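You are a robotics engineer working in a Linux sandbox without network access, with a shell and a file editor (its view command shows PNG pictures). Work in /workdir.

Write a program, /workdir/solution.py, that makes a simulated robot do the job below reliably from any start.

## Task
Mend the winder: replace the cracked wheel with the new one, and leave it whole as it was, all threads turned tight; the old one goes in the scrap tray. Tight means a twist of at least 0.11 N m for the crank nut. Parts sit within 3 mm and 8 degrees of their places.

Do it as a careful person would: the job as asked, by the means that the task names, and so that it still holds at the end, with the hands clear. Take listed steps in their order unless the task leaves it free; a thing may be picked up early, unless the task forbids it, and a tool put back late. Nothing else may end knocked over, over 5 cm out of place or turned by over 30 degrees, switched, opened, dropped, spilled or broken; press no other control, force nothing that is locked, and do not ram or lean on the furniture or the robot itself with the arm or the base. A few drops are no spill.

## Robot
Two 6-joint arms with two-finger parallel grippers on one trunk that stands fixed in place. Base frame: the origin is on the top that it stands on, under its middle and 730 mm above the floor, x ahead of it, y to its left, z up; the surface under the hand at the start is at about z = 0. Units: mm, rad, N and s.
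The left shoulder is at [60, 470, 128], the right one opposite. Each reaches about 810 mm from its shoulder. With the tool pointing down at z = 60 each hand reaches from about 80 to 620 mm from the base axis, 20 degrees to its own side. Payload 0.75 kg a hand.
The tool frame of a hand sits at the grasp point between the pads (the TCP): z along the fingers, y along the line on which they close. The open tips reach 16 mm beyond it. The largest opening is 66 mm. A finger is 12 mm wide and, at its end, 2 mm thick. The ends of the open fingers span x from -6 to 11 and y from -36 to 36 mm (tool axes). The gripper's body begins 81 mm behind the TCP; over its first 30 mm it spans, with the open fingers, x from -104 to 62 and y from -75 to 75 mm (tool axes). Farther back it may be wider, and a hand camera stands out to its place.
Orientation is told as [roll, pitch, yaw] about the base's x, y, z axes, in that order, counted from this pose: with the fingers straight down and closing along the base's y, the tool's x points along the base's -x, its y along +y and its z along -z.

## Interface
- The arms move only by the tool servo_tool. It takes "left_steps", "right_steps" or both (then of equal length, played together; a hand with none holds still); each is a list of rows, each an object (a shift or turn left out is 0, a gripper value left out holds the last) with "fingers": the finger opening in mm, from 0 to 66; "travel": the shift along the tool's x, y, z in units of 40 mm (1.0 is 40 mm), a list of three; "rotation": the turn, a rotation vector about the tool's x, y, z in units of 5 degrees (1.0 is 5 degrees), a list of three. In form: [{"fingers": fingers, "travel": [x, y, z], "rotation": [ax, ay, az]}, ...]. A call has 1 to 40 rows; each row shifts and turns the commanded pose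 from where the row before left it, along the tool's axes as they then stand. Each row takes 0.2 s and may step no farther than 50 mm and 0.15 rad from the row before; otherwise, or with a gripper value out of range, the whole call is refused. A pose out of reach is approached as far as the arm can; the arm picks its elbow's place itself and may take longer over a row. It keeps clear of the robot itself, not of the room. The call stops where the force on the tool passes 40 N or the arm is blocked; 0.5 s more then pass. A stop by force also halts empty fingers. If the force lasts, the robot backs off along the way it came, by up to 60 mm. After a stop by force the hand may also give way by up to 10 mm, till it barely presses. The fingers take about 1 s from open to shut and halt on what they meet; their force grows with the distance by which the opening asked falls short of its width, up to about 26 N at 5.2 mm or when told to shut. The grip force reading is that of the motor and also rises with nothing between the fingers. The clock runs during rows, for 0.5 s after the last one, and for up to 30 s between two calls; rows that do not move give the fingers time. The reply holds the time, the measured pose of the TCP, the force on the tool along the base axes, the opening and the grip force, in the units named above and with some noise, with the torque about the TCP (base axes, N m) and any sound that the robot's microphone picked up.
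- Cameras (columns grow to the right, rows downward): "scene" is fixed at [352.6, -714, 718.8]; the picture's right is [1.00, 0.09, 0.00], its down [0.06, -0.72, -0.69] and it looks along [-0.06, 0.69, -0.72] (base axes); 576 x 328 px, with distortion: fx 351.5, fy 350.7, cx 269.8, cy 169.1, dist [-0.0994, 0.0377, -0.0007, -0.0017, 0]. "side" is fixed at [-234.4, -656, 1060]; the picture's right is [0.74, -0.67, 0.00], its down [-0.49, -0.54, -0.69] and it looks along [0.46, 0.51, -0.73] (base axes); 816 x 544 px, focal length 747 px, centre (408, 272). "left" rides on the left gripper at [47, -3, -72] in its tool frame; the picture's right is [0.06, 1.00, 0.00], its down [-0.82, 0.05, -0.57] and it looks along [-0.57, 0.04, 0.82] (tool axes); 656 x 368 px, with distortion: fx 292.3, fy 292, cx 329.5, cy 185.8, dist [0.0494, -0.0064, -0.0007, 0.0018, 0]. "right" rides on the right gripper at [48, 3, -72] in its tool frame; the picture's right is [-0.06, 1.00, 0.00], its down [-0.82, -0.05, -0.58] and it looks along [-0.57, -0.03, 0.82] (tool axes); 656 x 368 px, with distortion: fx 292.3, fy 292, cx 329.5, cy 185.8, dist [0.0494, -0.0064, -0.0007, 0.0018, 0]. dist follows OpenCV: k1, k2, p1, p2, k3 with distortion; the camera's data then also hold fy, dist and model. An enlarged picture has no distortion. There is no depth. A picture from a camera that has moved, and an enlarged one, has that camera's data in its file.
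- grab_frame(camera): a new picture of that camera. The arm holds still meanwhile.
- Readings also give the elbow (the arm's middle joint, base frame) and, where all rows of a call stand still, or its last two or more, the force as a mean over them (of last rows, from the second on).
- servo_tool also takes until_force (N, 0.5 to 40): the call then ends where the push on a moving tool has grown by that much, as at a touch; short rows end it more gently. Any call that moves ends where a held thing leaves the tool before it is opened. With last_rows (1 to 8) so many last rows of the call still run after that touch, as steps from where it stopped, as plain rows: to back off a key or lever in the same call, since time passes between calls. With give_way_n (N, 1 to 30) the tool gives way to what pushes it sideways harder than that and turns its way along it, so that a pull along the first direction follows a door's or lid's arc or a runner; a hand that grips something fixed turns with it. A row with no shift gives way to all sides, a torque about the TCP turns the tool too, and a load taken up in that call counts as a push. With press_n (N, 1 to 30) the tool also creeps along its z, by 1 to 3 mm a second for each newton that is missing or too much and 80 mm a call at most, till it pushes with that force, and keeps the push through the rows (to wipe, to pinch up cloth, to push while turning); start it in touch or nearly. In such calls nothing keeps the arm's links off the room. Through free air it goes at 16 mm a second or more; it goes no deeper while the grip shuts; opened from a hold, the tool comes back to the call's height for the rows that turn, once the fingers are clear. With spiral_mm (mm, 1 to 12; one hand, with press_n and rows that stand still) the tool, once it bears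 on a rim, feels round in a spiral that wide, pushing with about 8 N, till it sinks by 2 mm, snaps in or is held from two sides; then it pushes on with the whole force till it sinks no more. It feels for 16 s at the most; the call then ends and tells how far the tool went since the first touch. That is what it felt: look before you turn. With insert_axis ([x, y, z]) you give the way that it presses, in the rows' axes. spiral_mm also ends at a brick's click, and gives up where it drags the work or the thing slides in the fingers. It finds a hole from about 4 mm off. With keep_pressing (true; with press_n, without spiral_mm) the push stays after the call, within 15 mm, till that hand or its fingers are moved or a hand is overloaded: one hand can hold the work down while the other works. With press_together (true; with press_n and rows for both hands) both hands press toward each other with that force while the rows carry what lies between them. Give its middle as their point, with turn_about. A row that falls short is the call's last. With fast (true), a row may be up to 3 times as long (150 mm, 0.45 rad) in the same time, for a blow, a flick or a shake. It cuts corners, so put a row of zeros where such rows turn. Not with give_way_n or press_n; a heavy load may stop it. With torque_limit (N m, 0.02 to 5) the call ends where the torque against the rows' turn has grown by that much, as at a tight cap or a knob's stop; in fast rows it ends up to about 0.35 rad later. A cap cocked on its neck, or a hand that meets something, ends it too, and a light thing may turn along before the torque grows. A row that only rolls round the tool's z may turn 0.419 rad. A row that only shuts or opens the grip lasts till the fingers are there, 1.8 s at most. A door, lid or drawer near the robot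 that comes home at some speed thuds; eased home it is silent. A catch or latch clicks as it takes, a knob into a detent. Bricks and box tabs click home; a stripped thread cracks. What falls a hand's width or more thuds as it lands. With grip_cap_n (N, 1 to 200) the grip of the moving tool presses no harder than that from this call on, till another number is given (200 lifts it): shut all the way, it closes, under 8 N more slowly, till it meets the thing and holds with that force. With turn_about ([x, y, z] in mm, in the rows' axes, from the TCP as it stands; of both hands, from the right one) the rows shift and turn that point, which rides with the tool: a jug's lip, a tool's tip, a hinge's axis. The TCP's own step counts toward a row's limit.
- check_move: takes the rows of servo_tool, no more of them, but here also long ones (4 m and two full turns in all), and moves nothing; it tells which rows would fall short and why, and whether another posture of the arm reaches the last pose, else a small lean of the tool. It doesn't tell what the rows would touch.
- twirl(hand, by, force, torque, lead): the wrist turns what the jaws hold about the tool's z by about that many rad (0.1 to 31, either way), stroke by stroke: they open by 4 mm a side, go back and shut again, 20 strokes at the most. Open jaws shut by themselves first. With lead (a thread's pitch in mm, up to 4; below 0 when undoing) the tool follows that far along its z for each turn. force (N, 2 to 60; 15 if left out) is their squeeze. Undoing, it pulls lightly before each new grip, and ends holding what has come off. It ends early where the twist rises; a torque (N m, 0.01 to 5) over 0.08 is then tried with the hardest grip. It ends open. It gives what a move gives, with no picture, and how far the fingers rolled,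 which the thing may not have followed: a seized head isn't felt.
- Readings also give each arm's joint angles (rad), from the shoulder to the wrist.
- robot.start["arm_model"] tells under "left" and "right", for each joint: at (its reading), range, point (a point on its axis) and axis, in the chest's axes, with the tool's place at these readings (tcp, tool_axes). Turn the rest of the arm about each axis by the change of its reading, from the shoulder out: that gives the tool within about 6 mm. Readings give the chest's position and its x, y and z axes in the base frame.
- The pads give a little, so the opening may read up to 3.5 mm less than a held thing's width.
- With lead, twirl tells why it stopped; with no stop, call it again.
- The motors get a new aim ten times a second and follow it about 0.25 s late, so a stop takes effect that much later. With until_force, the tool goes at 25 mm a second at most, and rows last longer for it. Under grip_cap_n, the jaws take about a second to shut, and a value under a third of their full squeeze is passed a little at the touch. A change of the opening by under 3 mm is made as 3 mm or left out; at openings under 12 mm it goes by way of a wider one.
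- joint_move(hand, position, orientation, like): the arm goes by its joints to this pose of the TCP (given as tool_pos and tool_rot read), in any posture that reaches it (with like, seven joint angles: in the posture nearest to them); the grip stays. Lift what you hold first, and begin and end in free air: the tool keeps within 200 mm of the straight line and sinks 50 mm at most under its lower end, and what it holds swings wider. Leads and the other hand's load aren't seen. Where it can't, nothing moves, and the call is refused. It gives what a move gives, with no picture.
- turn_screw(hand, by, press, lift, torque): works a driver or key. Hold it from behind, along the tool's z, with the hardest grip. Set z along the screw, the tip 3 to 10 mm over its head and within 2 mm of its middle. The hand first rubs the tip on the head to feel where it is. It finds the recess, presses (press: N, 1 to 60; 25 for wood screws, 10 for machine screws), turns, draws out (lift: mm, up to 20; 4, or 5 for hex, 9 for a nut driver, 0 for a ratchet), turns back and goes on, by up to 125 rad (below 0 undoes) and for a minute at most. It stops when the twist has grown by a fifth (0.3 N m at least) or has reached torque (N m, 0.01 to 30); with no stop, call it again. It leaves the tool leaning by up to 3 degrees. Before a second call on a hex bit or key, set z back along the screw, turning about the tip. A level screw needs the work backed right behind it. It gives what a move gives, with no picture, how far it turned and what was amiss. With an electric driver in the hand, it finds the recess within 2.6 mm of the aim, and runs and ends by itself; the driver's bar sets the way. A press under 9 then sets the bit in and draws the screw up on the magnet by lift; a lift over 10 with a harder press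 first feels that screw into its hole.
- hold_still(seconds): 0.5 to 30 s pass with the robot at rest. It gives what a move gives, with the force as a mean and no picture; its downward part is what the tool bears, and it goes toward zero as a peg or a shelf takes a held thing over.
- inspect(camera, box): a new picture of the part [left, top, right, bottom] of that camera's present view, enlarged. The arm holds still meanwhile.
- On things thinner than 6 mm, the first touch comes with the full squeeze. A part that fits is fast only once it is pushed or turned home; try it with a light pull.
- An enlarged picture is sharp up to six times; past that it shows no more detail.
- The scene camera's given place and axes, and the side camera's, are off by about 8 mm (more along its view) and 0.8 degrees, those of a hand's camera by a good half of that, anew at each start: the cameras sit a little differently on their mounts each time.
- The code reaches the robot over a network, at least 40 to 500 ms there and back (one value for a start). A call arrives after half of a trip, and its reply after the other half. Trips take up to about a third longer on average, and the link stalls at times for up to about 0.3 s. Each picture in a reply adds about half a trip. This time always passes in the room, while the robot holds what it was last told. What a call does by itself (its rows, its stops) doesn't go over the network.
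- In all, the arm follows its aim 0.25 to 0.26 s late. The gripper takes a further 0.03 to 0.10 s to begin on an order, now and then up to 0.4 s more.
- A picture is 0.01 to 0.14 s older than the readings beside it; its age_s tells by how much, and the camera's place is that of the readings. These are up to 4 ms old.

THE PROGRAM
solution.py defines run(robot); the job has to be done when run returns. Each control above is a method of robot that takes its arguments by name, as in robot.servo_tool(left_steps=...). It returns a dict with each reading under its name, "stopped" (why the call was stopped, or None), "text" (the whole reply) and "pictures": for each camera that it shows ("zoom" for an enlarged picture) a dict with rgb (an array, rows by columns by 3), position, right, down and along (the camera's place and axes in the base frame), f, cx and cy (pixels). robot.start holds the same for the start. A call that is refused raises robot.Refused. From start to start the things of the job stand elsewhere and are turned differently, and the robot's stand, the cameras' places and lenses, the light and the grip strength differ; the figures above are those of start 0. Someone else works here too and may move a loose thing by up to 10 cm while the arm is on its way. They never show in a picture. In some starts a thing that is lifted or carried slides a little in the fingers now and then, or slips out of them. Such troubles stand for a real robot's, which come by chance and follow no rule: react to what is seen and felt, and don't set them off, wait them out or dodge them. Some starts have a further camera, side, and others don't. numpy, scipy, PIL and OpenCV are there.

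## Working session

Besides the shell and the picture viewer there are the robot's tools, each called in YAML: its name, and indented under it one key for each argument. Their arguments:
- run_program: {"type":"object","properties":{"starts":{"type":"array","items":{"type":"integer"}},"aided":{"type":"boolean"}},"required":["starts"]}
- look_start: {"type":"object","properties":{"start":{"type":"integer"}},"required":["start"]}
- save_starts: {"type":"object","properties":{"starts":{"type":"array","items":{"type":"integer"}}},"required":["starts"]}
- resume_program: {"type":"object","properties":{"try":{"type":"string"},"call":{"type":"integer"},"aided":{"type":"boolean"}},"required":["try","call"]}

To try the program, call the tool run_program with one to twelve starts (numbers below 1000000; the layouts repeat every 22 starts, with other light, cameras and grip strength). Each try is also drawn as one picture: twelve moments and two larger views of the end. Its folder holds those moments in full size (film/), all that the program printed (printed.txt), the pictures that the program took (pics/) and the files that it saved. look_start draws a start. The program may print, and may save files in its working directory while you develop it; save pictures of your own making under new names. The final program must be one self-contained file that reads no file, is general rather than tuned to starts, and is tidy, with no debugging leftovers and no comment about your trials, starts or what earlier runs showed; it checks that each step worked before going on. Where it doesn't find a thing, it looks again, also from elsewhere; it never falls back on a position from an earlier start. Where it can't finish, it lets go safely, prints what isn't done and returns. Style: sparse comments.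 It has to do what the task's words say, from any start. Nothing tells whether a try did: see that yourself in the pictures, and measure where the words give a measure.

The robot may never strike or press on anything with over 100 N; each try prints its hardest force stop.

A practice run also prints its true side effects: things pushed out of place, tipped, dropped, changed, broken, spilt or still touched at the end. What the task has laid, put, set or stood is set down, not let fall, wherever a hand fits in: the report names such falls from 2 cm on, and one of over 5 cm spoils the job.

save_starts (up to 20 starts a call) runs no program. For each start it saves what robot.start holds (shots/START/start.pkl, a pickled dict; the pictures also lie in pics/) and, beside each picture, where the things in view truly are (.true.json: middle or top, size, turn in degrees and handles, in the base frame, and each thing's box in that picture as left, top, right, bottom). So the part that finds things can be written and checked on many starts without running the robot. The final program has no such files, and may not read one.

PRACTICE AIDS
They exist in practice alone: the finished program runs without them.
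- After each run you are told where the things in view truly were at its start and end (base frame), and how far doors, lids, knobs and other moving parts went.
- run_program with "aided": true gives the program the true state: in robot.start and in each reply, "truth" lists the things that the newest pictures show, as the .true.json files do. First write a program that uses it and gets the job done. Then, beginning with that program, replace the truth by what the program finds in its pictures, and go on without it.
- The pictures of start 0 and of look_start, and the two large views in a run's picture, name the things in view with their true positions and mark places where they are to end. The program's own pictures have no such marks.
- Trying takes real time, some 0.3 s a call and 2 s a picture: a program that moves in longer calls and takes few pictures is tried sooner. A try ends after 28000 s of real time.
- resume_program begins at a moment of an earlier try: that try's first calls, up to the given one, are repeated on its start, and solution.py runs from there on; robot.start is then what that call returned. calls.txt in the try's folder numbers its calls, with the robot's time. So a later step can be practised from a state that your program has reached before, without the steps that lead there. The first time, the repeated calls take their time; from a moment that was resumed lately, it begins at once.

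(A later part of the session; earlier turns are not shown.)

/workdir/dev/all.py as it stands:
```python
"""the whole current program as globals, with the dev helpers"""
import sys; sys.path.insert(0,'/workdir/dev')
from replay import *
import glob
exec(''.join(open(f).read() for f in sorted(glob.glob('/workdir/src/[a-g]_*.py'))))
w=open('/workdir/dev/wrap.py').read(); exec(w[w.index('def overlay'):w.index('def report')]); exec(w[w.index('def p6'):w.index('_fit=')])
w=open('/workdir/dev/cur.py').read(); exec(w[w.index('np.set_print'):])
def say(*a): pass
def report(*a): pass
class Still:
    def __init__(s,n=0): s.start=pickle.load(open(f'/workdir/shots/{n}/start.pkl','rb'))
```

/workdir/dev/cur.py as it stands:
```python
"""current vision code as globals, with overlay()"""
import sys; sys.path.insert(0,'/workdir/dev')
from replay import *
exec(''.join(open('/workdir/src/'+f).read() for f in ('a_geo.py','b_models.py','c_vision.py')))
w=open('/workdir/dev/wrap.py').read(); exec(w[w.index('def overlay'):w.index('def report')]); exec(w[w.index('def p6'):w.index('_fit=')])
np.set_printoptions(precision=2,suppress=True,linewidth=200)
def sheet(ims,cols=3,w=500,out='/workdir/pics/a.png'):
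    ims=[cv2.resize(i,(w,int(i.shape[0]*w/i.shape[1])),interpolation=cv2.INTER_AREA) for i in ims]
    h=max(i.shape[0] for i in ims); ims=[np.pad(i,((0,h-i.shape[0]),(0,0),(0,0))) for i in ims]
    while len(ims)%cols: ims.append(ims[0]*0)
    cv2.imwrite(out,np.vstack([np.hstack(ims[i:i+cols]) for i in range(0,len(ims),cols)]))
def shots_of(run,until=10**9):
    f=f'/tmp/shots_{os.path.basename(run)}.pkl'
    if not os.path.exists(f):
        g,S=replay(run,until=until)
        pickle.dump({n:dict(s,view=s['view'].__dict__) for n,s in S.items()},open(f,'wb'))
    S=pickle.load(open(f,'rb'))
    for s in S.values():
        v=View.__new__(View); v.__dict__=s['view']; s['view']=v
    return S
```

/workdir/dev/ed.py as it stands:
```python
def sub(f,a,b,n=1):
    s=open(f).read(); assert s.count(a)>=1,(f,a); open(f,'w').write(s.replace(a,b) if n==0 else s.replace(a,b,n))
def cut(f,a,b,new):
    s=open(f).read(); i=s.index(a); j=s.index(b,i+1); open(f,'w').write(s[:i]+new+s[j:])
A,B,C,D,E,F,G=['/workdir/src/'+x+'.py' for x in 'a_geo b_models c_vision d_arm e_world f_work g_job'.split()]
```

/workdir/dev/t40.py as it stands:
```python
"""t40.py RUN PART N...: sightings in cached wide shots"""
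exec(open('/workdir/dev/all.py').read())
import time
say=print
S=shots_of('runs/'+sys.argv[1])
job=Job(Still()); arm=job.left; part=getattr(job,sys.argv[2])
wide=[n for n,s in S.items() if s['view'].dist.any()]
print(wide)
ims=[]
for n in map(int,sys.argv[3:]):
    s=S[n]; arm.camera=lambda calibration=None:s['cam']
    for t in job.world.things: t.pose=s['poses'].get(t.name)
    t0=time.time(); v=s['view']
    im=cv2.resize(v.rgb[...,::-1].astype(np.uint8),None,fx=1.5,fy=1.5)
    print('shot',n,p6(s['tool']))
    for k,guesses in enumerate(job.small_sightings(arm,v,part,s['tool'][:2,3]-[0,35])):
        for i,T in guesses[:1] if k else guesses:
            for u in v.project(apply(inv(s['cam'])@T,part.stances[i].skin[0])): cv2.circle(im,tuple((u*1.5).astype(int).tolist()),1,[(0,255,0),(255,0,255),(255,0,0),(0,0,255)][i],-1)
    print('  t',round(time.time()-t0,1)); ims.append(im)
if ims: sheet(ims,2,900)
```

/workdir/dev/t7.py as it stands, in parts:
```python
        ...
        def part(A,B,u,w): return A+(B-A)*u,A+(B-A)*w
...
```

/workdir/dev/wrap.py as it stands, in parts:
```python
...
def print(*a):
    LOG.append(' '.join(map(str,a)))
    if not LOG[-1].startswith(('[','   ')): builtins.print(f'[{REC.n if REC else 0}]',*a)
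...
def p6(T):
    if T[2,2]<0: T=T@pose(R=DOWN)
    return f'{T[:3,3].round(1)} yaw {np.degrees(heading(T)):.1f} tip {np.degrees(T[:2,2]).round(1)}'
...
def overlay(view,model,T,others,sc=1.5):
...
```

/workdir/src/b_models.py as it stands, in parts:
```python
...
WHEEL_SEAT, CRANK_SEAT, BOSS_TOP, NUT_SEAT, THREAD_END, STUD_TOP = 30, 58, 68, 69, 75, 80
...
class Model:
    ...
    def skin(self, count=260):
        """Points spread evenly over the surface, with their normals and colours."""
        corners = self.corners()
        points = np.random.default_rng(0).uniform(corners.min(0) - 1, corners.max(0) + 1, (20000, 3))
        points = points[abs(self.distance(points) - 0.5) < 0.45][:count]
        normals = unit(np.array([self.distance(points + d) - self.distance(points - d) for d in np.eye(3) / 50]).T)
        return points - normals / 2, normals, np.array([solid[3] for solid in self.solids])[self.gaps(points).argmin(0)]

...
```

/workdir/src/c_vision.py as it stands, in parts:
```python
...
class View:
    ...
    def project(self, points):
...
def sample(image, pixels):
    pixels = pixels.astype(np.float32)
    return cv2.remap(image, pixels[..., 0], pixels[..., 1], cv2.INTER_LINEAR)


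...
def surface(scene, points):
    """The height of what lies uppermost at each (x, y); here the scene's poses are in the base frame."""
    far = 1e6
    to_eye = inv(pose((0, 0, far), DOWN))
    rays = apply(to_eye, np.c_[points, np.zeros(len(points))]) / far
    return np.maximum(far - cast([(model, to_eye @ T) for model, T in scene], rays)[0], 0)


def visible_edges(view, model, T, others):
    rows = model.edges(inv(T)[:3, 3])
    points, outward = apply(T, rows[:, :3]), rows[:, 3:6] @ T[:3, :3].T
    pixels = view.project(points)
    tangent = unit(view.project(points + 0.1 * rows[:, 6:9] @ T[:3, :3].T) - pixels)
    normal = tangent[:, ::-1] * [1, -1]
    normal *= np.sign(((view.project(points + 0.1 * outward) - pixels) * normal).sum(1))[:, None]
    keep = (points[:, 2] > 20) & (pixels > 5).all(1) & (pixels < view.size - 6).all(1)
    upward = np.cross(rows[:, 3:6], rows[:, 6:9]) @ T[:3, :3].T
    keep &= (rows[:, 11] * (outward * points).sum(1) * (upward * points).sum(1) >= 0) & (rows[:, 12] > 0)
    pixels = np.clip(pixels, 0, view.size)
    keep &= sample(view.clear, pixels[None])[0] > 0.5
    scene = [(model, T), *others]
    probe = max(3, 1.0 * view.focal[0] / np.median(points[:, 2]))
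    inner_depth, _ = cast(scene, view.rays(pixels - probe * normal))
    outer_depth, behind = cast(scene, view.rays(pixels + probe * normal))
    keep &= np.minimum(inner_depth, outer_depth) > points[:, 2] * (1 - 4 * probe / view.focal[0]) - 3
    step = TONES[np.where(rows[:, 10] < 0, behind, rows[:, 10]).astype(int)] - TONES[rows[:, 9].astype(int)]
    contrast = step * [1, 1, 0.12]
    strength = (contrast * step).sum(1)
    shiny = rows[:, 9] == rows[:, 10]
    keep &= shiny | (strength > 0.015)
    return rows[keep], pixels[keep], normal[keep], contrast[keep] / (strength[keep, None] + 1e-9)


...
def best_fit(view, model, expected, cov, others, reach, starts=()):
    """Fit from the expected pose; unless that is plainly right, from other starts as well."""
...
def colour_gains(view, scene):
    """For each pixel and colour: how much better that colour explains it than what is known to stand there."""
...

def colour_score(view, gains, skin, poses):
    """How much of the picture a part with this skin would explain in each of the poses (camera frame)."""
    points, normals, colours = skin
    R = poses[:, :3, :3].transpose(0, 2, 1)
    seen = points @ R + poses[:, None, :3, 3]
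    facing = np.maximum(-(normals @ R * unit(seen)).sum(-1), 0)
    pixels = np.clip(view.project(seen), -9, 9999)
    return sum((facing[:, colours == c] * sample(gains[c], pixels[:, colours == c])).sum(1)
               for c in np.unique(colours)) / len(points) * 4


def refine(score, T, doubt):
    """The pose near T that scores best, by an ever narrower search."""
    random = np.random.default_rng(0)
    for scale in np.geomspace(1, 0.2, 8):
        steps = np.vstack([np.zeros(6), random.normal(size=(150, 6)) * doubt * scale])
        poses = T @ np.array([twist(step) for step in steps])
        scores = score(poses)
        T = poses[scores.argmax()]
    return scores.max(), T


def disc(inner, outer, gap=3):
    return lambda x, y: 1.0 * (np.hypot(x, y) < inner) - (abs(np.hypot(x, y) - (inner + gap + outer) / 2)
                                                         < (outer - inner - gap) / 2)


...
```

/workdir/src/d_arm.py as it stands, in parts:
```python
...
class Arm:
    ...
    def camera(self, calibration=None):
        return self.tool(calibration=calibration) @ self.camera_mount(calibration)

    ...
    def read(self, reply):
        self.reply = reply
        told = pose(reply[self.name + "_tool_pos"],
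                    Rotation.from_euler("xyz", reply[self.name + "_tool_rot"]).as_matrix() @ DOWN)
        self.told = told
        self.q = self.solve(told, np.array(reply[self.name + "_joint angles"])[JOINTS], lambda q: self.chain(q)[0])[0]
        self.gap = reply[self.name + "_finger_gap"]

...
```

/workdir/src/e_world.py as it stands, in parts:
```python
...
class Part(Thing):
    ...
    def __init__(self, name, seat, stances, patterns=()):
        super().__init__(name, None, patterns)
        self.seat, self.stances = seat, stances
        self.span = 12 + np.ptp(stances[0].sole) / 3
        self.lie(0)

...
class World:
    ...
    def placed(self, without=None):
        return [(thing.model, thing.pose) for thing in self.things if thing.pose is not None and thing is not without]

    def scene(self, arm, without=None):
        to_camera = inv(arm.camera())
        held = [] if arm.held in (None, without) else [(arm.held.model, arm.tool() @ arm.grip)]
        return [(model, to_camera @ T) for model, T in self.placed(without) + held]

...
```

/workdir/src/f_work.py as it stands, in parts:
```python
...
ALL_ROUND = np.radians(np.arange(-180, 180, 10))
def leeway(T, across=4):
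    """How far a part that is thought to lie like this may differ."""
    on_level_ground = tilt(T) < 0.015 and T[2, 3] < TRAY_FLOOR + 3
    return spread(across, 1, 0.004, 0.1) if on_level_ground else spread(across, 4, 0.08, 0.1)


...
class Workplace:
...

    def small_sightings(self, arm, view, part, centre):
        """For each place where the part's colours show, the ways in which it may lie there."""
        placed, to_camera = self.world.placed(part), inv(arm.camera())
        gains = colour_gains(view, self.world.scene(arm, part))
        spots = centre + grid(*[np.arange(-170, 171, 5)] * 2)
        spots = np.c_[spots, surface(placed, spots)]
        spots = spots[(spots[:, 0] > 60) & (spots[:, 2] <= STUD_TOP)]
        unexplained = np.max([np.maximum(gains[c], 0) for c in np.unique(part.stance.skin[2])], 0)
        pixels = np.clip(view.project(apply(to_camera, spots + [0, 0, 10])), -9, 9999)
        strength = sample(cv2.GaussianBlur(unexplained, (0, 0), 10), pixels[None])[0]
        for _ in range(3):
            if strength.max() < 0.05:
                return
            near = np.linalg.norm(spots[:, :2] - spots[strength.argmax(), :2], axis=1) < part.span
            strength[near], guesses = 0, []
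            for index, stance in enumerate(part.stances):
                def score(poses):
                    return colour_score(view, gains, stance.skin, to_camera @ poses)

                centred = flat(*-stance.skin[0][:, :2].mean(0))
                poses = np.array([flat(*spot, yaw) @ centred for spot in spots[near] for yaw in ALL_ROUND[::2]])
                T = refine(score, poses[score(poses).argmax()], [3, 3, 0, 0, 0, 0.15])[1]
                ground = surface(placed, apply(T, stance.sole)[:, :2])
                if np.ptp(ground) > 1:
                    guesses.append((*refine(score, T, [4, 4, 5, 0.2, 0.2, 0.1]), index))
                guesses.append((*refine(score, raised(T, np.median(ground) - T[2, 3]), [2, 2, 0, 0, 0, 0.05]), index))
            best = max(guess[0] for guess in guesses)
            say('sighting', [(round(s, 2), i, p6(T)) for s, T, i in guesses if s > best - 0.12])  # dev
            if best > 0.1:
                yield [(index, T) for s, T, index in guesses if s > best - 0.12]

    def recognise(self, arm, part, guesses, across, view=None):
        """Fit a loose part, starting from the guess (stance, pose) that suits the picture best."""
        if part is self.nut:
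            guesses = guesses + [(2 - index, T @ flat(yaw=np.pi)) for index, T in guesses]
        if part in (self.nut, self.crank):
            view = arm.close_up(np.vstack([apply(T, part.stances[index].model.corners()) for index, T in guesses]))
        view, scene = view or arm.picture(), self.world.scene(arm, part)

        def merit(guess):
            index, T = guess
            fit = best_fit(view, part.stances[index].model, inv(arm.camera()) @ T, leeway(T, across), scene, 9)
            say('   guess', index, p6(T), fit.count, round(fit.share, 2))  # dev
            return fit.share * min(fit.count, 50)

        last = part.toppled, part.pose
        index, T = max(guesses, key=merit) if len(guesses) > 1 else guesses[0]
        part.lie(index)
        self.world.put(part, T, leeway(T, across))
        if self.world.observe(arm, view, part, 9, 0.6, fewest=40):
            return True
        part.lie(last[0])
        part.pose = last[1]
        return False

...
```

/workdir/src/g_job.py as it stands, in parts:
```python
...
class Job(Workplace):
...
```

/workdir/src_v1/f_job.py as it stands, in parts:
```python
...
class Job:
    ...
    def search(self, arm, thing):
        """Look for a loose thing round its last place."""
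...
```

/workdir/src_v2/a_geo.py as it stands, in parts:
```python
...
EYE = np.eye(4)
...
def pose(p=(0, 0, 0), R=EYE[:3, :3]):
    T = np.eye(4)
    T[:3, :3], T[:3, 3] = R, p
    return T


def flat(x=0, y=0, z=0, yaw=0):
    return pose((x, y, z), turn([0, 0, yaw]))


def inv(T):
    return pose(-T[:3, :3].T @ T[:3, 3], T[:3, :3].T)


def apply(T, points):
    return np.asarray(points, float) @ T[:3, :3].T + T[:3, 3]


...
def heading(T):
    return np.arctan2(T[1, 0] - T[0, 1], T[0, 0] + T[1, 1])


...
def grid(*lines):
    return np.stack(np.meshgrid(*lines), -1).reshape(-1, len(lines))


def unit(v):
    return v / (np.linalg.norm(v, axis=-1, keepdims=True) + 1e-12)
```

View /workdir/pics/a.png

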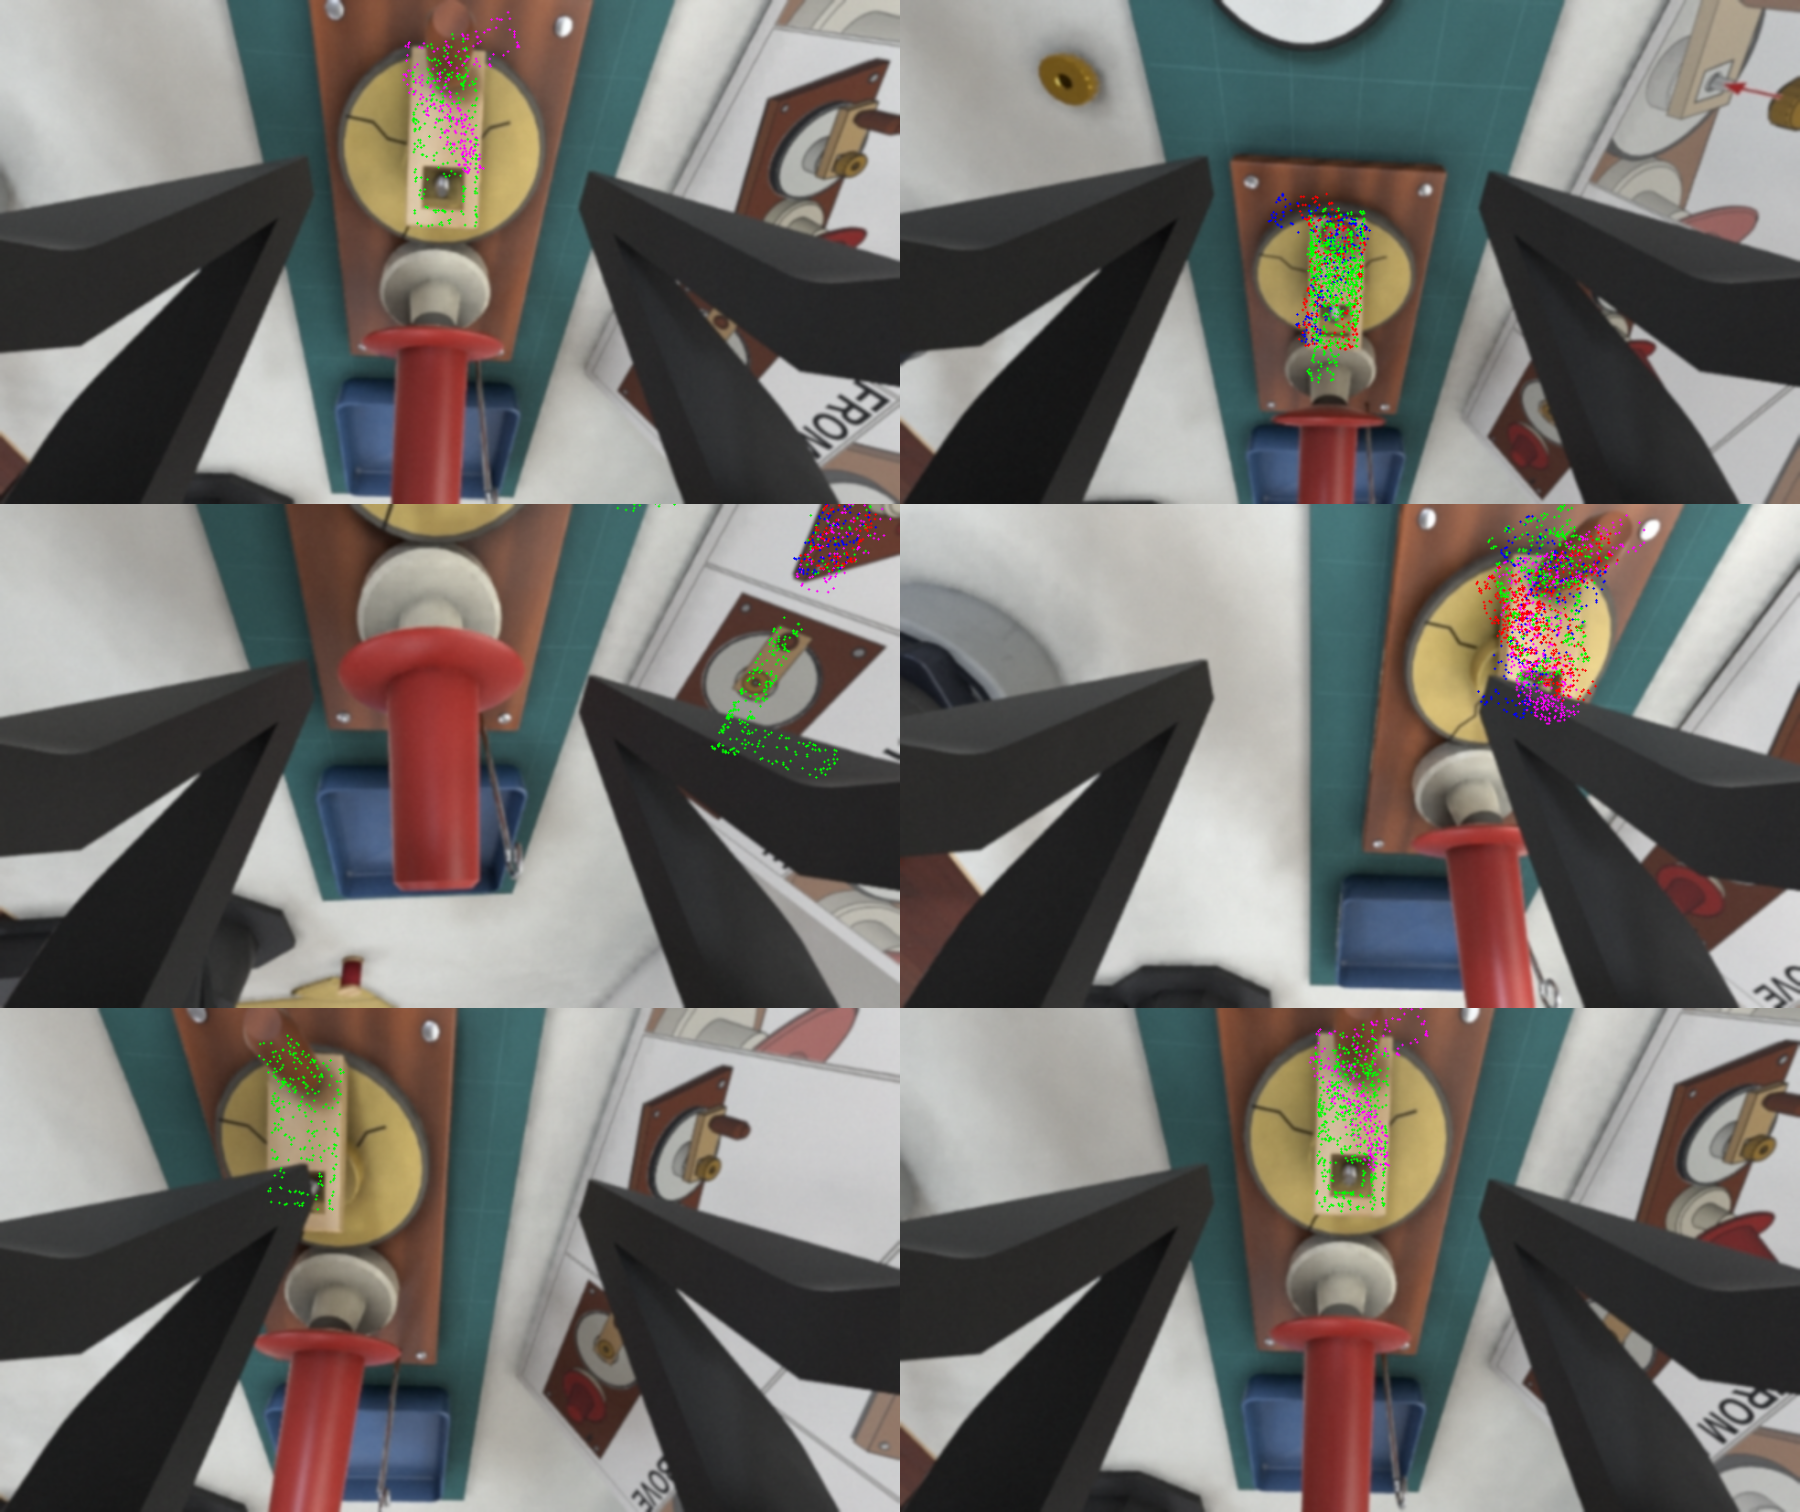

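```bash
cd /workdir && python3 - <<'EOF'
exec(open('/workdir/dev/ed.py').read())
cut(C,"def colour_score(view, gains, skin, poses):","def refine(",'''def colour_score(view, gains, skin, poses):
    """How much of the picture a part with this skin would explain in each of the poses (camera frame)."""
    points, normals, colours = skin
    R = poses[:, :3, :3].transpose(0, 2, 1)
    seen = points @ R + poses[:, None, :3, 3]
    area = np.maximum(-(normals @ R * unit(seen)).sum(-1), 0) / np.square(seen).sum(-1)
    pixels = np.clip(view.project(seen), -9, 9999)
    return sum((area[:, colours == c] * sample(gains[c], pixels[:, colours == c])).sum(1)
               for c in np.unique(colours)) / len(points) * 4


''')
cut(F,"    def small_sightings(self, arm, view, part, centre):","    def recognise(",'''    def small_sightings(self, arm, view, part, centre):
        """For each place where the part's colours show, the ways in which it may lie there."""
        to_camera, gains = inv(arm.camera()), colour_gains(view, self.world.scene(arm, part))
        ground = Relief(self.world.placed(part), centre)
        spots = centre + grid(*[np.arange(-170, 171, 5)] * 2)
        spots = np.c_[spots, ground.under(spots)]
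        spots = spots[(spots[:, 0] > 60) & (spots[:, 0] < self.winder.pose[0, 3] + 125) & (spots[:, 2] <= STUD_TOP)]
        unexplained = np.max([np.maximum(gains[c], 0) for c in np.unique(part.stance.skin[2])], 0)
        pixels = np.clip(view.project(apply(to_camera, spots + [0, 0, 10])), -9, 9999)
        strength = sample(cv2.GaussianBlur(unexplained, (0, 0), 10), pixels[None])[0]
        for _ in range(3):
            if strength.max() < 0.05:
                return
            peak = spots[strength.argmax()]
            distance = np.linalg.norm(spots[:, :2] - peak[:2], axis=1)
            strength[distance < 1.5 * part.span], guesses = 0, []
            for index, stance in enumerate(part.stances):
                def score(poses):
                    return (colour_score(view, gains, stance.skin, to_camera @ poses)
                            * np.square(apply(to_camera, peak)).sum() - 0.01 * abs(ground.gap(stance.skin[0], poses)))

                centred = flat(*-stance.skin[0][:, :2].mean(0))
                poses = np.array([flat(*spot[:2], 0, yaw) @ centred
                                  for spot in spots[distance < part.span] for yaw in ALL_ROUND[::2]])
                poses[:, 2, 3] -= ground.gap(stance.skin[0], poses, 25)
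                T = poses[score(poses).argmax()]
                guesses.append((*refine(score, T, [3, 3, 0, 0, 0, 0.15]), index))
                if np.ptp(ground.under(apply(guesses[-1][1], stance.sole))) > 1:
                    guesses.append((*refine(score, guesses[-1][1], [4, 4, 6, 0.2, 0.2, 0.1]), index))
            best = max(guess[0] for guess in guesses)
            say('sighting', [(float(round(s, 2)), i, p6(T)) for s, T, i in guesses if s > best - 0.1])  # dev
            if best > 0.12:
                yield [(index, T) for s, T, index in guesses if s > best - 0.1]

''')
sub(C,"def visible_edges(",'''class Relief:
    """A map of the heights round a place, with thin things left out."""

    def __init__(self, scene, centre):
        line = np.arange(-250, 251, 2.5)
        self.corner = centre + line[0]
        heights = surface(scene, centre + grid(line, line)).reshape(len(line), -1).astype(np.float32)
        self.heights = cv2.erode(heights, np.ones((3, 3)))

    def under(self, points):
        cell = np.clip((points[..., :2] - self.corner) / 2.5 + 0.5, 0, len(self.heights) - 1).astype(int)
        return self.heights[cell[..., 1], cell[..., 0]]

    def gap(self, skin, poses, percentile=0):
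        """How far a thing would hover over the ground in each of the poses."""
        points = skin @ poses[:, :3, :3].transpose(0, 2, 1) + poses[:, None, :3, 3]
        return np.percentile(points[..., 2] - self.under(points), percentile, axis=1)


def visible_edges(''')
sub(F,"poses[:, 2, 3] -= ground.gap(stance.skin[0], poses, 25)","poses[:, 2, 3] -= ground.gap(stance.skin[0], poses)")
sub(C,"def gap(self, skin, poses, percentile=0):","def gap(self, skin, poses):")
sub(C,"np.percentile(points[..., 2] - self.under(points), percentile, axis=1)","(points[..., 2] - self.under(points)).min(1)")
EOF
timeout 300 python3 dev/t40.py 035_start120 crank 85 90 95 100 105 114
```

```text
[8, 10, 13, 71, 85, 90, 95, 100, 105, 114, 119, 124]
shot 85 [319.8  75.4 171.3] yaw -89.7 tip [ 0.3 -0.5]
sighting [(0.52, 0, '[320.5  36.3  69. ] yaw 0.0 tip [-6.1 17.1]')]
sighting [(0.17, 1, '[282.5  22.8  67.2] yaw 75.7 tip [0. 0.]'), (0.19, 1, '[283.2  24.3  65.1] yaw 76.7 tip [-0.4 -4. ]'), (0.2, 3, '[331.8  44.8  62.2] yaw -138.9 tip [3.  9.8]')]
  t 3.3
shot 90 [320.4 164.7 178.9] yaw -89.9 tip [-0.3  0.3]
sighting [(0.5, 0, '[320.2  37.3  77.6] yaw 0.7 tip [ 0.5 32.6]')]
sighting [(0.35, 1, '[283.8  17.4  62. ] yaw 92.9 tip [ 9.8 -4.1]'), (0.3, 2, '[334.1  10.3  58.8] yaw -102.4 tip [9.1 2.6]')]
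sighting [(-0.01, 0, '[178.7  89.9  26.4] yaw -156.8 tip [-19.5 -26.8]'), (-0.09, 1, '[162.9  98.9   8. ] yaw 17.8 tip [0. 0.]'), (-0.0, 1, '[164.5  83.6  12.9] yaw 23.9 tip [ 4.  -1.3]'), (-0.0, 2, '[212.7  72.2  18.3] yaw -94.2 tip [ 29.1 -31.3]')]
  t 4.6
shot 95 [317.9 -15.6 172.3] yaw -90.1 tip [-4.3  7.8]
sighting [(-0.3, 0, '[ 373.7 -202.5   26. ] yaw 5.0 tip [-12.8 -37.9]'), (-0.39, 1, '[ 373.5 -107.8   25. ] yaw -65.3 tip [0. 0.]'), (-0.39, 1, '[ 373.5 -107.8   25. ] yaw -65.3 tip [0. 0.]')]
  t 1.8
shot 100 [230.3  74.5 176.3] yaw -90.0 tip [-0.1  0.5]
sighting [(0.33, 1, '[324.8  96.6  67.6] yaw -64.8 tip [0. 0.]'), (0.33, 1, '[323.1  96.9  68.3] yaw -64.2 tip [ 2.8 -0.4]'), (0.36, 3, '[326.9  87.1  41.9] yaw -54.1 tip [0. 0.]'), (0.36, 3, '[326.9  87.1  41.9] yaw -54.1 tip [0. 0.]')]
sighting [(0.44, 1, '[316.3  23.7  55.2] yaw 130.8 tip [ -0.6 -24.1]')]
  t 3.4
shot 105 [382.4  79.  174.9] yaw -90.0 tip [-0.  -0.1]
sighting [(0.35, 0, '[324.4  80.7  67.5] yaw 172.8 tip [-5.7  2.5]'), (0.44, 1, '[297.6  41.4  62.8] yaw 84.0 tip [ -0.3 -28.4]'), (0.38, 2, '[309.7  91.9  61.2] yaw 77.9 tip [-16.5  -1.8]'), (0.44, 3, '[306.   87.   41.9] yaw 75.1 tip [0. 0.]'), (0.44, 3, '[306.   87.   41.9] yaw 75.1 tip [0. 0.]')]
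sighting [(0.4, 0, '[327.2  74.8  80.5] yaw 167.5 tip [-22.5  -9.8]'), (0.37, 1, '[289.2  28.9  67.3] yaw 75.2 tip [0. 0.]'), (0.46, 1, '[294.9  36.5  62. ] yaw 77.7 tip [ -7.6 -12.1]')]
  t 3.3
shot 114 [317.4  69.5 174.3] yaw -89.9 tip [-0.1 -0. ]
sighting [(0.49, 0, '[321.3  37.   63.9] yaw -0.2 tip [-9.1 16.5]')]
sighting [(0.58, 0, '[320.5  37.1  68.4] yaw 0.5 tip [-6.2 26. ]')]
  t 3.3
```

```bash
cd /workdir && python3 - <<'EOF'
exec(open('/workdir/dev/ed.py').read())
cut(C,"def refine(","def disc(",'''def search(score, centre, span, step):
    """The numbers within the span that score best, found by an ever narrower random search."""
    random = np.random.default_rng(0)
    crowd = centre + random.uniform(-1, 1, (3000, len(span))) * span
    for scale in np.geomspace(1, 0.12, 10):
        best = crowd[np.argsort(-score(crowd))[:40]]
        crowd = np.vstack([best, np.repeat(best, 10, 0) + random.normal(size=(400, len(span))) * step * scale])
    return best[:1]


''')
cut(C,"    def gap(self, skin, poses):","def visible_edges(",'''    def lay(self, points, places):
        """Poses that just touch the ground, given (x, y, yaw, tip about x, tip about y) of the points' middle."""
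        poses = np.tile(EYE, (len(places), 1, 1))
        poses[:, :3, :3] = Rotation.from_euler("zxy", places[:, 2:]).as_matrix()
        poses[:, :2, 3] = places[:, :2] - poses[:, :2, :3] @ points.mean(0)
        points = points @ poses[:, :3, :3].transpose(0, 2, 1) + poses[:, None, :3, 3]
        poses[:, 2, 3] = (self.under(points) - points[..., 2]).max(1)
        return poses


''')
cut(F,"            peak = spots[strength.argmax()]","    def recognise(",'''            peak = spots[strength.argmax()]
            strength[np.linalg.norm(spots[:, :2] - peak[:2], axis=1) < 1.5 * part.span], guesses = 0, []
            for index, stance in enumerate(part.stances):
                def score(places):
                    seen = colour_score(view, gains, stance.skin, to_camera @ ground.lay(stance.skin[0], places))
                    return seen * np.square(apply(to_camera, peak)).sum() - 0.2 * np.hypot(*places[:, 3:].T)

                best = search(score, [*peak[:2], 0, 0, 0], [part.span, part.span, np.pi, 0.4, 0.4], [6, 6, 0.25, 0.15, 0.15])
                T = ground.lay(stance.skin[0], best)[0]
                under = ground.under(apply(T, stance.sole))
                guesses.append((score(best)[0], T if np.ptp(under) > 1 else flat(*T[:2, 3], under[0], heading(T)), index))
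            best = max(guess[0] for guess in guesses)
            say('sighting', [(float(round(s, 2)), i, p6(T)) for s, T, i in guesses if s > best - 0.1])  # dev
            if best > 0.12:
                yield [(index, T) for s, T, index in guesses if s > best - 0.1]

''')
EOF
timeout 300 python3 dev/t40.py 035_start120 crank 85 90 95 100 105 114
```

```text
[8, 10, 13, 71, 85, 90, 95, 100, 105, 114, 119, 124]
shot 85 [319.8  75.4 171.3] yaw -89.7 tip [ 0.3 -0.5]
sighting [(0.47, 0, '[319.2  37.   69. ] yaw -0.1 tip [ 0.4 14.4]')]
sighting [(0.59, 0, '[319.2  37.3  69.9] yaw -0.7 tip [-2.3 19.5]')]
  t 3.2
shot 90 [320.4 164.7 178.9] yaw -89.9 tip [-0.3  0.3]
sighting [(0.41, 0, '[320.9  34.4  75.1] yaw 1.1 tip [-0.8 31.7]'), (0.35, 3, '[297.7  97.9  40.2] yaw 51.4 tip [0.6 6.3]')]
sighting [(0.4, 1, '[301.4  25.2  66.2] yaw 102.1 tip [ 1.5 -6.6]'), (0.31, 2, '[343.7  24.1  65.5] yaw -97.1 tip [ 2.4 -3.5]')]
sighting [(-0.0, 0, '[104.6 199.2   0. ] yaw -74.2 tip [0. 0.]'), (-0.0, 1, '[160.7  77.3   8.2] yaw 47.1 tip [ 0.2 -0.1]'), (-0.0, 2, '[228.3  92.    8. ] yaw -19.1 tip [0.1 0.1]'), (-0.0, 3, '[206.3  70.2   7.9] yaw 158.7 tip [-0.1  0. ]')]
  t 4.8
shot 95 [317.9 -15.6 172.3] yaw -90.1 tip [-4.3  7.8]
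sighting [(-0.11, 0, '[415.5 -98.1  47.4] yaw -129.1 tip [ 20.  -18.9]'), (-0.18, 1, '[ 429.3 -134.9   13.7] yaw 122.4 tip [ -1.8 -29.8]'), (-0.2, 2, '[ 398.  -106.2   23.9] yaw 107.9 tip [-0.1 -0.1]'), (-0.16, 3, '[ 390.8 -103.1   24.9] yaw 94.9 tip [-1.2  0.1]')]
  t 1.8
shot 100 [230.3  74.5 176.3] yaw -90.0 tip [-0.1  0.5]
sighting [(0.26, 0, '[326.4  33.6  72.2] yaw 10.1 tip [-16.7  20.4]'), (0.33, 1, '[307.8  37.   64.8] yaw 136.6 tip [ 11.1 -27.8]'), (0.36, 3, '[333.3  82.1  46.4] yaw -73.2 tip [-9.   3.8]')]
sighting [(0.42, 1, '[309.   36.5  64.2] yaw 134.2 tip [  6.3 -29. ]'), (0.45, 3, '[332.6  82.   46.6] yaw -73.2 tip [-9.4  3.9]')]
  t 3.2
shot 105 [382.4  79.  174.9] yaw -90.0 tip [-0.  -0.1]
sighting [(0.39, 0, '[317.9  35.3  69.5] yaw -7.2 tip [ 2.6 17.1]'), (0.4, 1, '[300.   45.9  69.6] yaw 82.3 tip [ -0.4 -23.5]'), (0.44, 2, '[327.5 104.9  89.7] yaw 58.6 tip [-28.7 -16. ]'), (0.44, 3, '[304.   90.   45.2] yaw 78.5 tip [ 4.3 -6.3]')]
sighting [(0.51, 1, '[299.8  46.3  70.3] yaw 83.1 tip [  1.4 -24.2]')]
  t 3.1
shot 114 [317.4  69.5 174.3] yaw -89.9 tip [-0.1 -0. ]
sighting [(0.45, 0, '[321.2  36.7  61.5] yaw 0.4 tip [-1.3 11.7]'), (0.36, 3, '[336.5  94.7  41.3] yaw -55.5 tip [ 1.6 -0.1]')]
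sighting [(0.53, 0, '[321.2  36.8  61.3] yaw -0.0 tip [-0.  11.3]')]
  t 3.4
```

```bash
cd /workdir && python3 - <<'EOF'
exec(open('/workdir/dev/ed.py').read())
sub(F,"[part.span, part.span, np.pi, 0.4, 0.4]","[part.span] * 2 + [np.pi, 0.4, 0.4]")
sub(F,"< 1.5 * part.span], guesses","< 1.2 * part.span], guesses")
sub(E,"self.span = 12 + np.ptp(stances[0].sole) / 3","self.span = 15 + np.ptp(stances[0].sole) / 2")
s=open('dev/t40.py').read()
s=s.replace("""        for i,T in guesses[:1] if k else guesses:
""","""        for m,z in S.items():
            if np.abs(z['cam']-s['cam']).max()<0.5 and n<=m<n+6:
                for i,T in guesses:
                    f=best_fit(z['view'],part.stances[i].model,inv(s['cam'])@T,leeway(T,8),job.world.scene(arm,part),9)
                    print('     fit',m,i,f.count,round(f.share,2),p6(s['cam']@f.pose))
                    if f.share>0.55 and f.count>30: ims.append(overlay(z['view'],part.stances[i].model,f.pose,job.world.scene(arm,part)))
        for i,T in guesses[:1] if k else guesses:
""").replace("ims.append(im)","").replace("sheet(ims,2,900)","sheet(ims[:12],3,620)")
open('dev/t40.py','w').write(s)
EOF
timeout 300 python3 dev/t40.py 035_start120 crank 85 90 100 105 114
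```

```text
[8, 10, 13, 71, 85, 90, 95, 100, 105, 114, 119, 124]
shot 85 [319.8  75.4 171.3] yaw -89.7 tip [ 0.3 -0.5]
sighting [(0.47, 0, '[319.2  36.9  69. ] yaw -2.0 tip [-2.3 14.2]')]
     fit 85 0 113 0.96 [319.2  36.6  70.2] yaw 0.3 tip [-0.5 22.7]
     fit 86 0 4 0.24 [319.   31.4  70.9] yaw -2.2 tip [-2.4 14.1]
     fit 87 0 0 0.0 [319.2  36.9  69. ] yaw -2.0 tip [-2.3 14.2]
     fit 88 0 30 0.73 [319.   39.6  71.1] yaw 1.1 tip [-1.9 15.7]
sighting [(0.6, 0, '[319.2  36.6  69.1] yaw -1.8 tip [-2.3 14.8]')]
     fit 85 0 114 0.97 [319.2  36.6  70.4] yaw 0.3 tip [-0.6 23.1]
     fit 86 0 9 0.47 [319.3  30.7  71.2] yaw -0.8 tip [-2.1 14.6]
     fit 87 0 0 0.0 [319.2  36.6  69.1] yaw -1.8 tip [-2.3 14.8]
     fit 88 0 31 0.76 [318.9  39.6  71.3] yaw 0.8 tip [-1.4 16.4]
  t 4.1
shot 90 [320.4 164.7 178.9] yaw -89.9 tip [-0.3  0.3]
sighting [(0.41, 0, '[320.8  34.8  74.5] yaw 0.7 tip [-1.5 30.8]'), (0.35, 3, '[297.3  97.6  40.1] yaw 52.5 tip [0.3 6.4]')]
     fit 90 0 103 0.86 [320.   36.5  75.8] yaw 0.6 tip [-0.4 31.9]
     fit 90 3 44 0.47 [299.5  96.2  40.5] yaw 51.7 tip [-1.8  6. ]
     fit 91 0 31 0.97 [319.8  36.2  74.7] yaw 0.8 tip [-1.5 31. ]
     fit 91 3 23 0.47 [299.1  94.3  40.8] yaw 52.0 tip [-1.5  6.4]
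     fit 92 0 27 0.93 [319.8  36.   74.8] yaw 0.7 tip [-1.3 30.9]
     fit 92 3 20 0.45 [299.2  94.2  40.8] yaw 52.0 tip [-1.4  6.4]
     fit 93 0 29 0.97 [319.9  35.7  74.8] yaw 0.7 tip [-1.3 30.9]
     fit 93 3 21 0.41 [299.   97.6  40.1] yaw 52.8 tip [-1.4  6.3]
sighting [(0.4, 1, '[303.   22.9  66.6] yaw 103.5 tip [ 1.  -4.8]'), (0.32, 2, '[343.5  24.1  64.9] yaw -97.4 tip [ 3.2 -4.5]')]
     fit 90 1 21 0.2 [304.6  27.1  66.7] yaw 104.3 tip [ 1.8 -3.2]
     fit 90 2 20 0.27 [338.6  26.1  65.7] yaw -91.7 tip [ 4.4 -3.4]
     fit 91 1 6 0.24 [302.1  28.3  66.3] yaw 102.4 tip [ 0.4 -3.1]
     fit 91 2 2 0.12 [343.6  23.5  64.9] yaw -97.2 tip [ 3.2 -4.6]
     fit 92 1 5 0.24 [301.5  28.4  66.3] yaw 101.7 tip [ 0.2 -3. ]
     fit 92 2 2 0.14 [342.9  24.6  64.9] yaw -97.2 tip [ 3.1 -4.3]
     fit 93 1 4 0.17 [303.8  26.8  66.4] yaw 103.9 tip [ 0.4 -3.6]
     fit 93 2 4 0.19 [341.1  27.2  64.8] yaw -96.7 tip [ 3.3 -3.5]
sighting [(-0.0, 0, '[172.8 225.6   0. ] yaw 98.3 tip [0. 0.]'), (-0.0, 1, '[113.7 216.9   0. ] yaw 14.2 tip [0. 0.]'), (-0.0, 2, '[172.4 224.3   0. ] yaw -3.9 tip [0. 0.]'), (-0.0, 3, '[149.7 219.2   0. ] yaw -39.3 tip [0. 0.]')]
  t 7.5
shot 100 [230.3  74.5 176.3] yaw -90.0 tip [-0.1  0.5]
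sighting [(0.27, 0, '[322.3  34.3  70. ] yaw 6.7 tip [-14.8  19. ]'), (0.32, 1, '[311.   28.   62.1] yaw 131.6 tip [  2.  -13.5]'), (0.36, 3, '[332.6  82.3  46.6] yaw -74.4 tip [-9.2  3.2]')]
     fit 100 0 43 0.78 [323.2  36.2  68.7] yaw 7.3 tip [-14.   20.3]
     fit 100 1 17 0.44 [312.3  27.7  62.3] yaw 130.0 tip [ -3.7 -16.6]
     fit 100 3 24 0.31 [339.2  84.4  48.4] yaw -74.1 tip [-11.5   3.6]
     fit 101 0 25 0.71 [323.1  35.7  69.8] yaw 9.5 tip [-15.   20.1]
     fit 101 1 17 0.4 [309.4  27.7  62.2] yaw 127.8 tip [ -3.8 -16. ]
     fit 101 3 21 0.24 [339.   76.1  49. ] yaw -73.6 tip [-9.6  2.2]
     fit 102 0 23 0.74 [323.2  35.6  69.8] yaw 9.5 tip [-14.9  20. ]
     fit 102 1 16 0.32 [313.4  26.2  61.5] yaw 130.9 tip [ -3.2 -17.4]
     fit 102 3 23 0.37 [338.7  78.4  48.6] yaw -73.6 tip [-9.6  2. ]
     fit 103 0 24 0.75 [323.4  35.7  69.9] yaw 10.0 tip [-14.9  19.9]
     fit 103 1 18 0.35 [311.1  28.   62.7] yaw 129.3 tip [ -3.8 -17.1]
     fit 103 3 21 0.29 [338.5  84.   47.5] yaw -74.0 tip [-10.7   3.5]
sighting [(0.45, 1, '[308.1  36.9  64.4] yaw 134.5 tip [  7.3 -28.8]'), (0.46, 3, '[332.4  81.9  47.3] yaw -75.0 tip [-10.5   5.2]')]
     fit 100 1 22 0.45 [304.5  35.8  63.5] yaw 130.6 tip [  2.6 -32.1]
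     fit 100 3 20 0.53 [323.9  85.9  44.7] yaw -73.2 tip [-10.8   4.8]
     fit 101 1 22 0.37 [304.4  35.6  62.5] yaw 129.5 tip [  1.4 -29.5]
     fit 101 3 20 0.29 [338.9  79.7  49. ] yaw -79.7 tip [-11.1   6.1]
     fit 102 1 18 0.36 [303.7  36.7  63.5] yaw 129.7 tip [  1.9 -30. ]
     fit 102 3 20 0.35 [337.8  82.   48.9] yaw -74.3 tip [-10.4   3.6]
     fit 103 1 17 0.34 [308.   35.1  63.2] yaw 133.1 tip [  2.5 -32.2]
     fit 103 3 21 0.23 [338.9  76.9  49.9] yaw -74.1 tip [-10.3   3.7]
  t 9.6
shot 105 [382.4  79.  174.9] yaw -90.0 tip [-0.  -0.1]
sighting [(0.4, 0, '[317.8  36.3  70. ] yaw -6.9 tip [ 7.5 18.8]'), (0.39, 1, '[298.6  44.2  70.2] yaw 83.4 tip [  1.8 -22.7]'), (0.43, 2, '[329.1 108.2  94.7] yaw 55.8 tip [-30.  -18.9]'), (0.44, 3, '[301.1  90.7  46.4] yaw 77.0 tip [ 6.4 -6.8]')]
     fit 105 0 64 0.96 [317.2  35.9  68.8] yaw -4.6 tip [ 4.7 22. ]
     fit 105 1 32 0.49 [297.9  40.7  69.9] yaw 79.2 tip [  1.5 -22.4]
     fit 105 2 32 0.47 [321.8 108.6  92.8] yaw 65.0 tip [-34.3 -20.6]
     fit 105 3 19 0.29 [305.7  89.1  45.9] yaw 81.0 tip [ 9.4 -5.7]
     fit 106 0 39 0.87 [316.7  35.7  68.2] yaw -5.6 tip [ 5.8 20.7]
     fit 106 1 35 0.53 [298.2  41.2  70. ] yaw 80.0 tip [  2.9 -22.8]
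     fit 106 2 30 0.41 [329.5 114.3  93.6] yaw 56.8 tip [-30.8 -20.4]
     fit 106 3 15 0.31 [299.6  98.4  47. ] yaw 76.0 tip [ 5.  -5.9]
     fit 107 0 29 0.97 [316.2  35.7  67.5] yaw -5.9 tip [ 5.9 20. ]
     fit 107 1 28 0.56 [298.3  42.1  70. ] yaw 79.5 tip [  1.2 -22.3]
     fit 107 2 25 0.51 [327.1 111.8  93.1] yaw 57.5 tip [-29.2 -21.6]
     fit 107 3 2 0.17 [302.3  90.2  46.2] yaw 77.1 tip [ 6.3 -6.8]
sighting [(0.62, 1, '[300.9  45.6  69.1] yaw 83.5 tip [ -1.1 -23.7]')]
     fit 105 1 36 0.58 [297.5  38.8  68.4] yaw 78.3 tip [ -1.2 -24. ]
     fit 106 1 34 0.53 [298.4  41.2  68.5] yaw 78.7 tip [ -1.7 -23.8]
     fit 107 1 28 0.53 [298.6  42.4  68.9] yaw 78.6 tip [ -2.7 -22.7]
  t 6.3
shot 114 [317.4  69.5 174.3] yaw -89.9 tip [-0.1 -0. ]
sighting [(0.45, 0, '[320.8  36.9  61.4] yaw -0.9 tip [-1.6 11.5]')]
     fit 114 0 90 0.76 [320.5  36.5  64.7] yaw 0.6 tip [-1.6 18.3]
     fit 115 0 13 1.0 [320.7  35.5  61.8] yaw 0.7 tip [-1.3 11.5]
     fit 116 0 0 0.0 [320.8  36.9  61.4] yaw -0.9 tip [-1.6 11.5]
     fit 117 0 33 0.8 [322.   35.8  60.7] yaw 1.6 tip [-3.  15.7]
sighting [(0.55, 0, '[319.8  37.   61.5] yaw -1.2 tip [-1.2 11.9]')]
     fit 114 0 90 0.76 [320.5  36.5  64.7] yaw 0.6 tip [-1.6 18.3]
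     fit 115 0 13 1.0 [319.8  35.5  61.9] yaw 0.5 tip [-0.9 11.9]
     fit 116 0 0 0.0 [319.8  37.   61.5] yaw -1.2 tip [-1.2 11.9]
     fit 117 0 33 0.8 [321.9  35.9  60.9] yaw 1.4 tip [-2.4 15.8]
  t 4.8
```

```bash
cd /workdir && cat > dev/t41.py <<'EOF'
"""t41.py RUN N...: upright or upside down"""
exec(open('/workdir/dev/all.py').read())
S=shots_of('runs/'+sys.argv[1])
job=Job(Still()); arm=job.left; part=job.nut
ims=[]
for n in map(int,sys.argv[2:]) if sys.argv[2:] else S:
    if n not in S: continue
    s=S[n]; arm.camera=lambda calibration=None:s['cam']
    for t in job.world.things: t.pose=s['poses'].get(t.name)
    v=s['view']; T=part.pose
    if T is None or v.dist.any(): continue
    u=v.project(apply(inv(s['cam']),T[:3,3]))
    if (u<50).any() or (u>v.size-50).any(): continue
    out=[]
    for i in (0,2):
        f=best_fit(v,part.stances[i].model,inv(s['cam'])@T,leeway(T,4),job.world.scene(arm,part),9)
        out.append(f'{i}: {f.count} {f.share:.2f} {p6(s["cam"]@f.pose)[:22]}')
        ims.append(overlay(v,part.stances[i].model,f.pose,job.world.scene(arm,part)))
    print(n,out)
if ims: sheet(ims[:24],4,470)
EOF
timeout 300 python3 dev/t41.py 035_start122 $(seq 60 90) $(seq 245 275)
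```

```text
71 ['0: 67 0.70 [334.4 110.9  41.2] ya', '2: 78 0.75 [334.1 110.3  43.7] ya']
74 ['0: 86 0.90 [334.4 111.3  45.4] ya', '2: 74 0.71 [334.2 111.   46. ] ya']
249 ['0: 79 0.82 [228.7 149.   -0.5] ya', '2: 81 0.78 [228.7 148.1   0.4] ya']
270 ['0: 29 0.31 [375.3  91.9  71.7] ya', '2: 76 0.73 [377.3  96.3  69.3] ya']
271 ['0: 32 0.33 [379.1  96.   78.1] ya', '2: 77 0.74 [377.4  96.1  69.6] ya']
```

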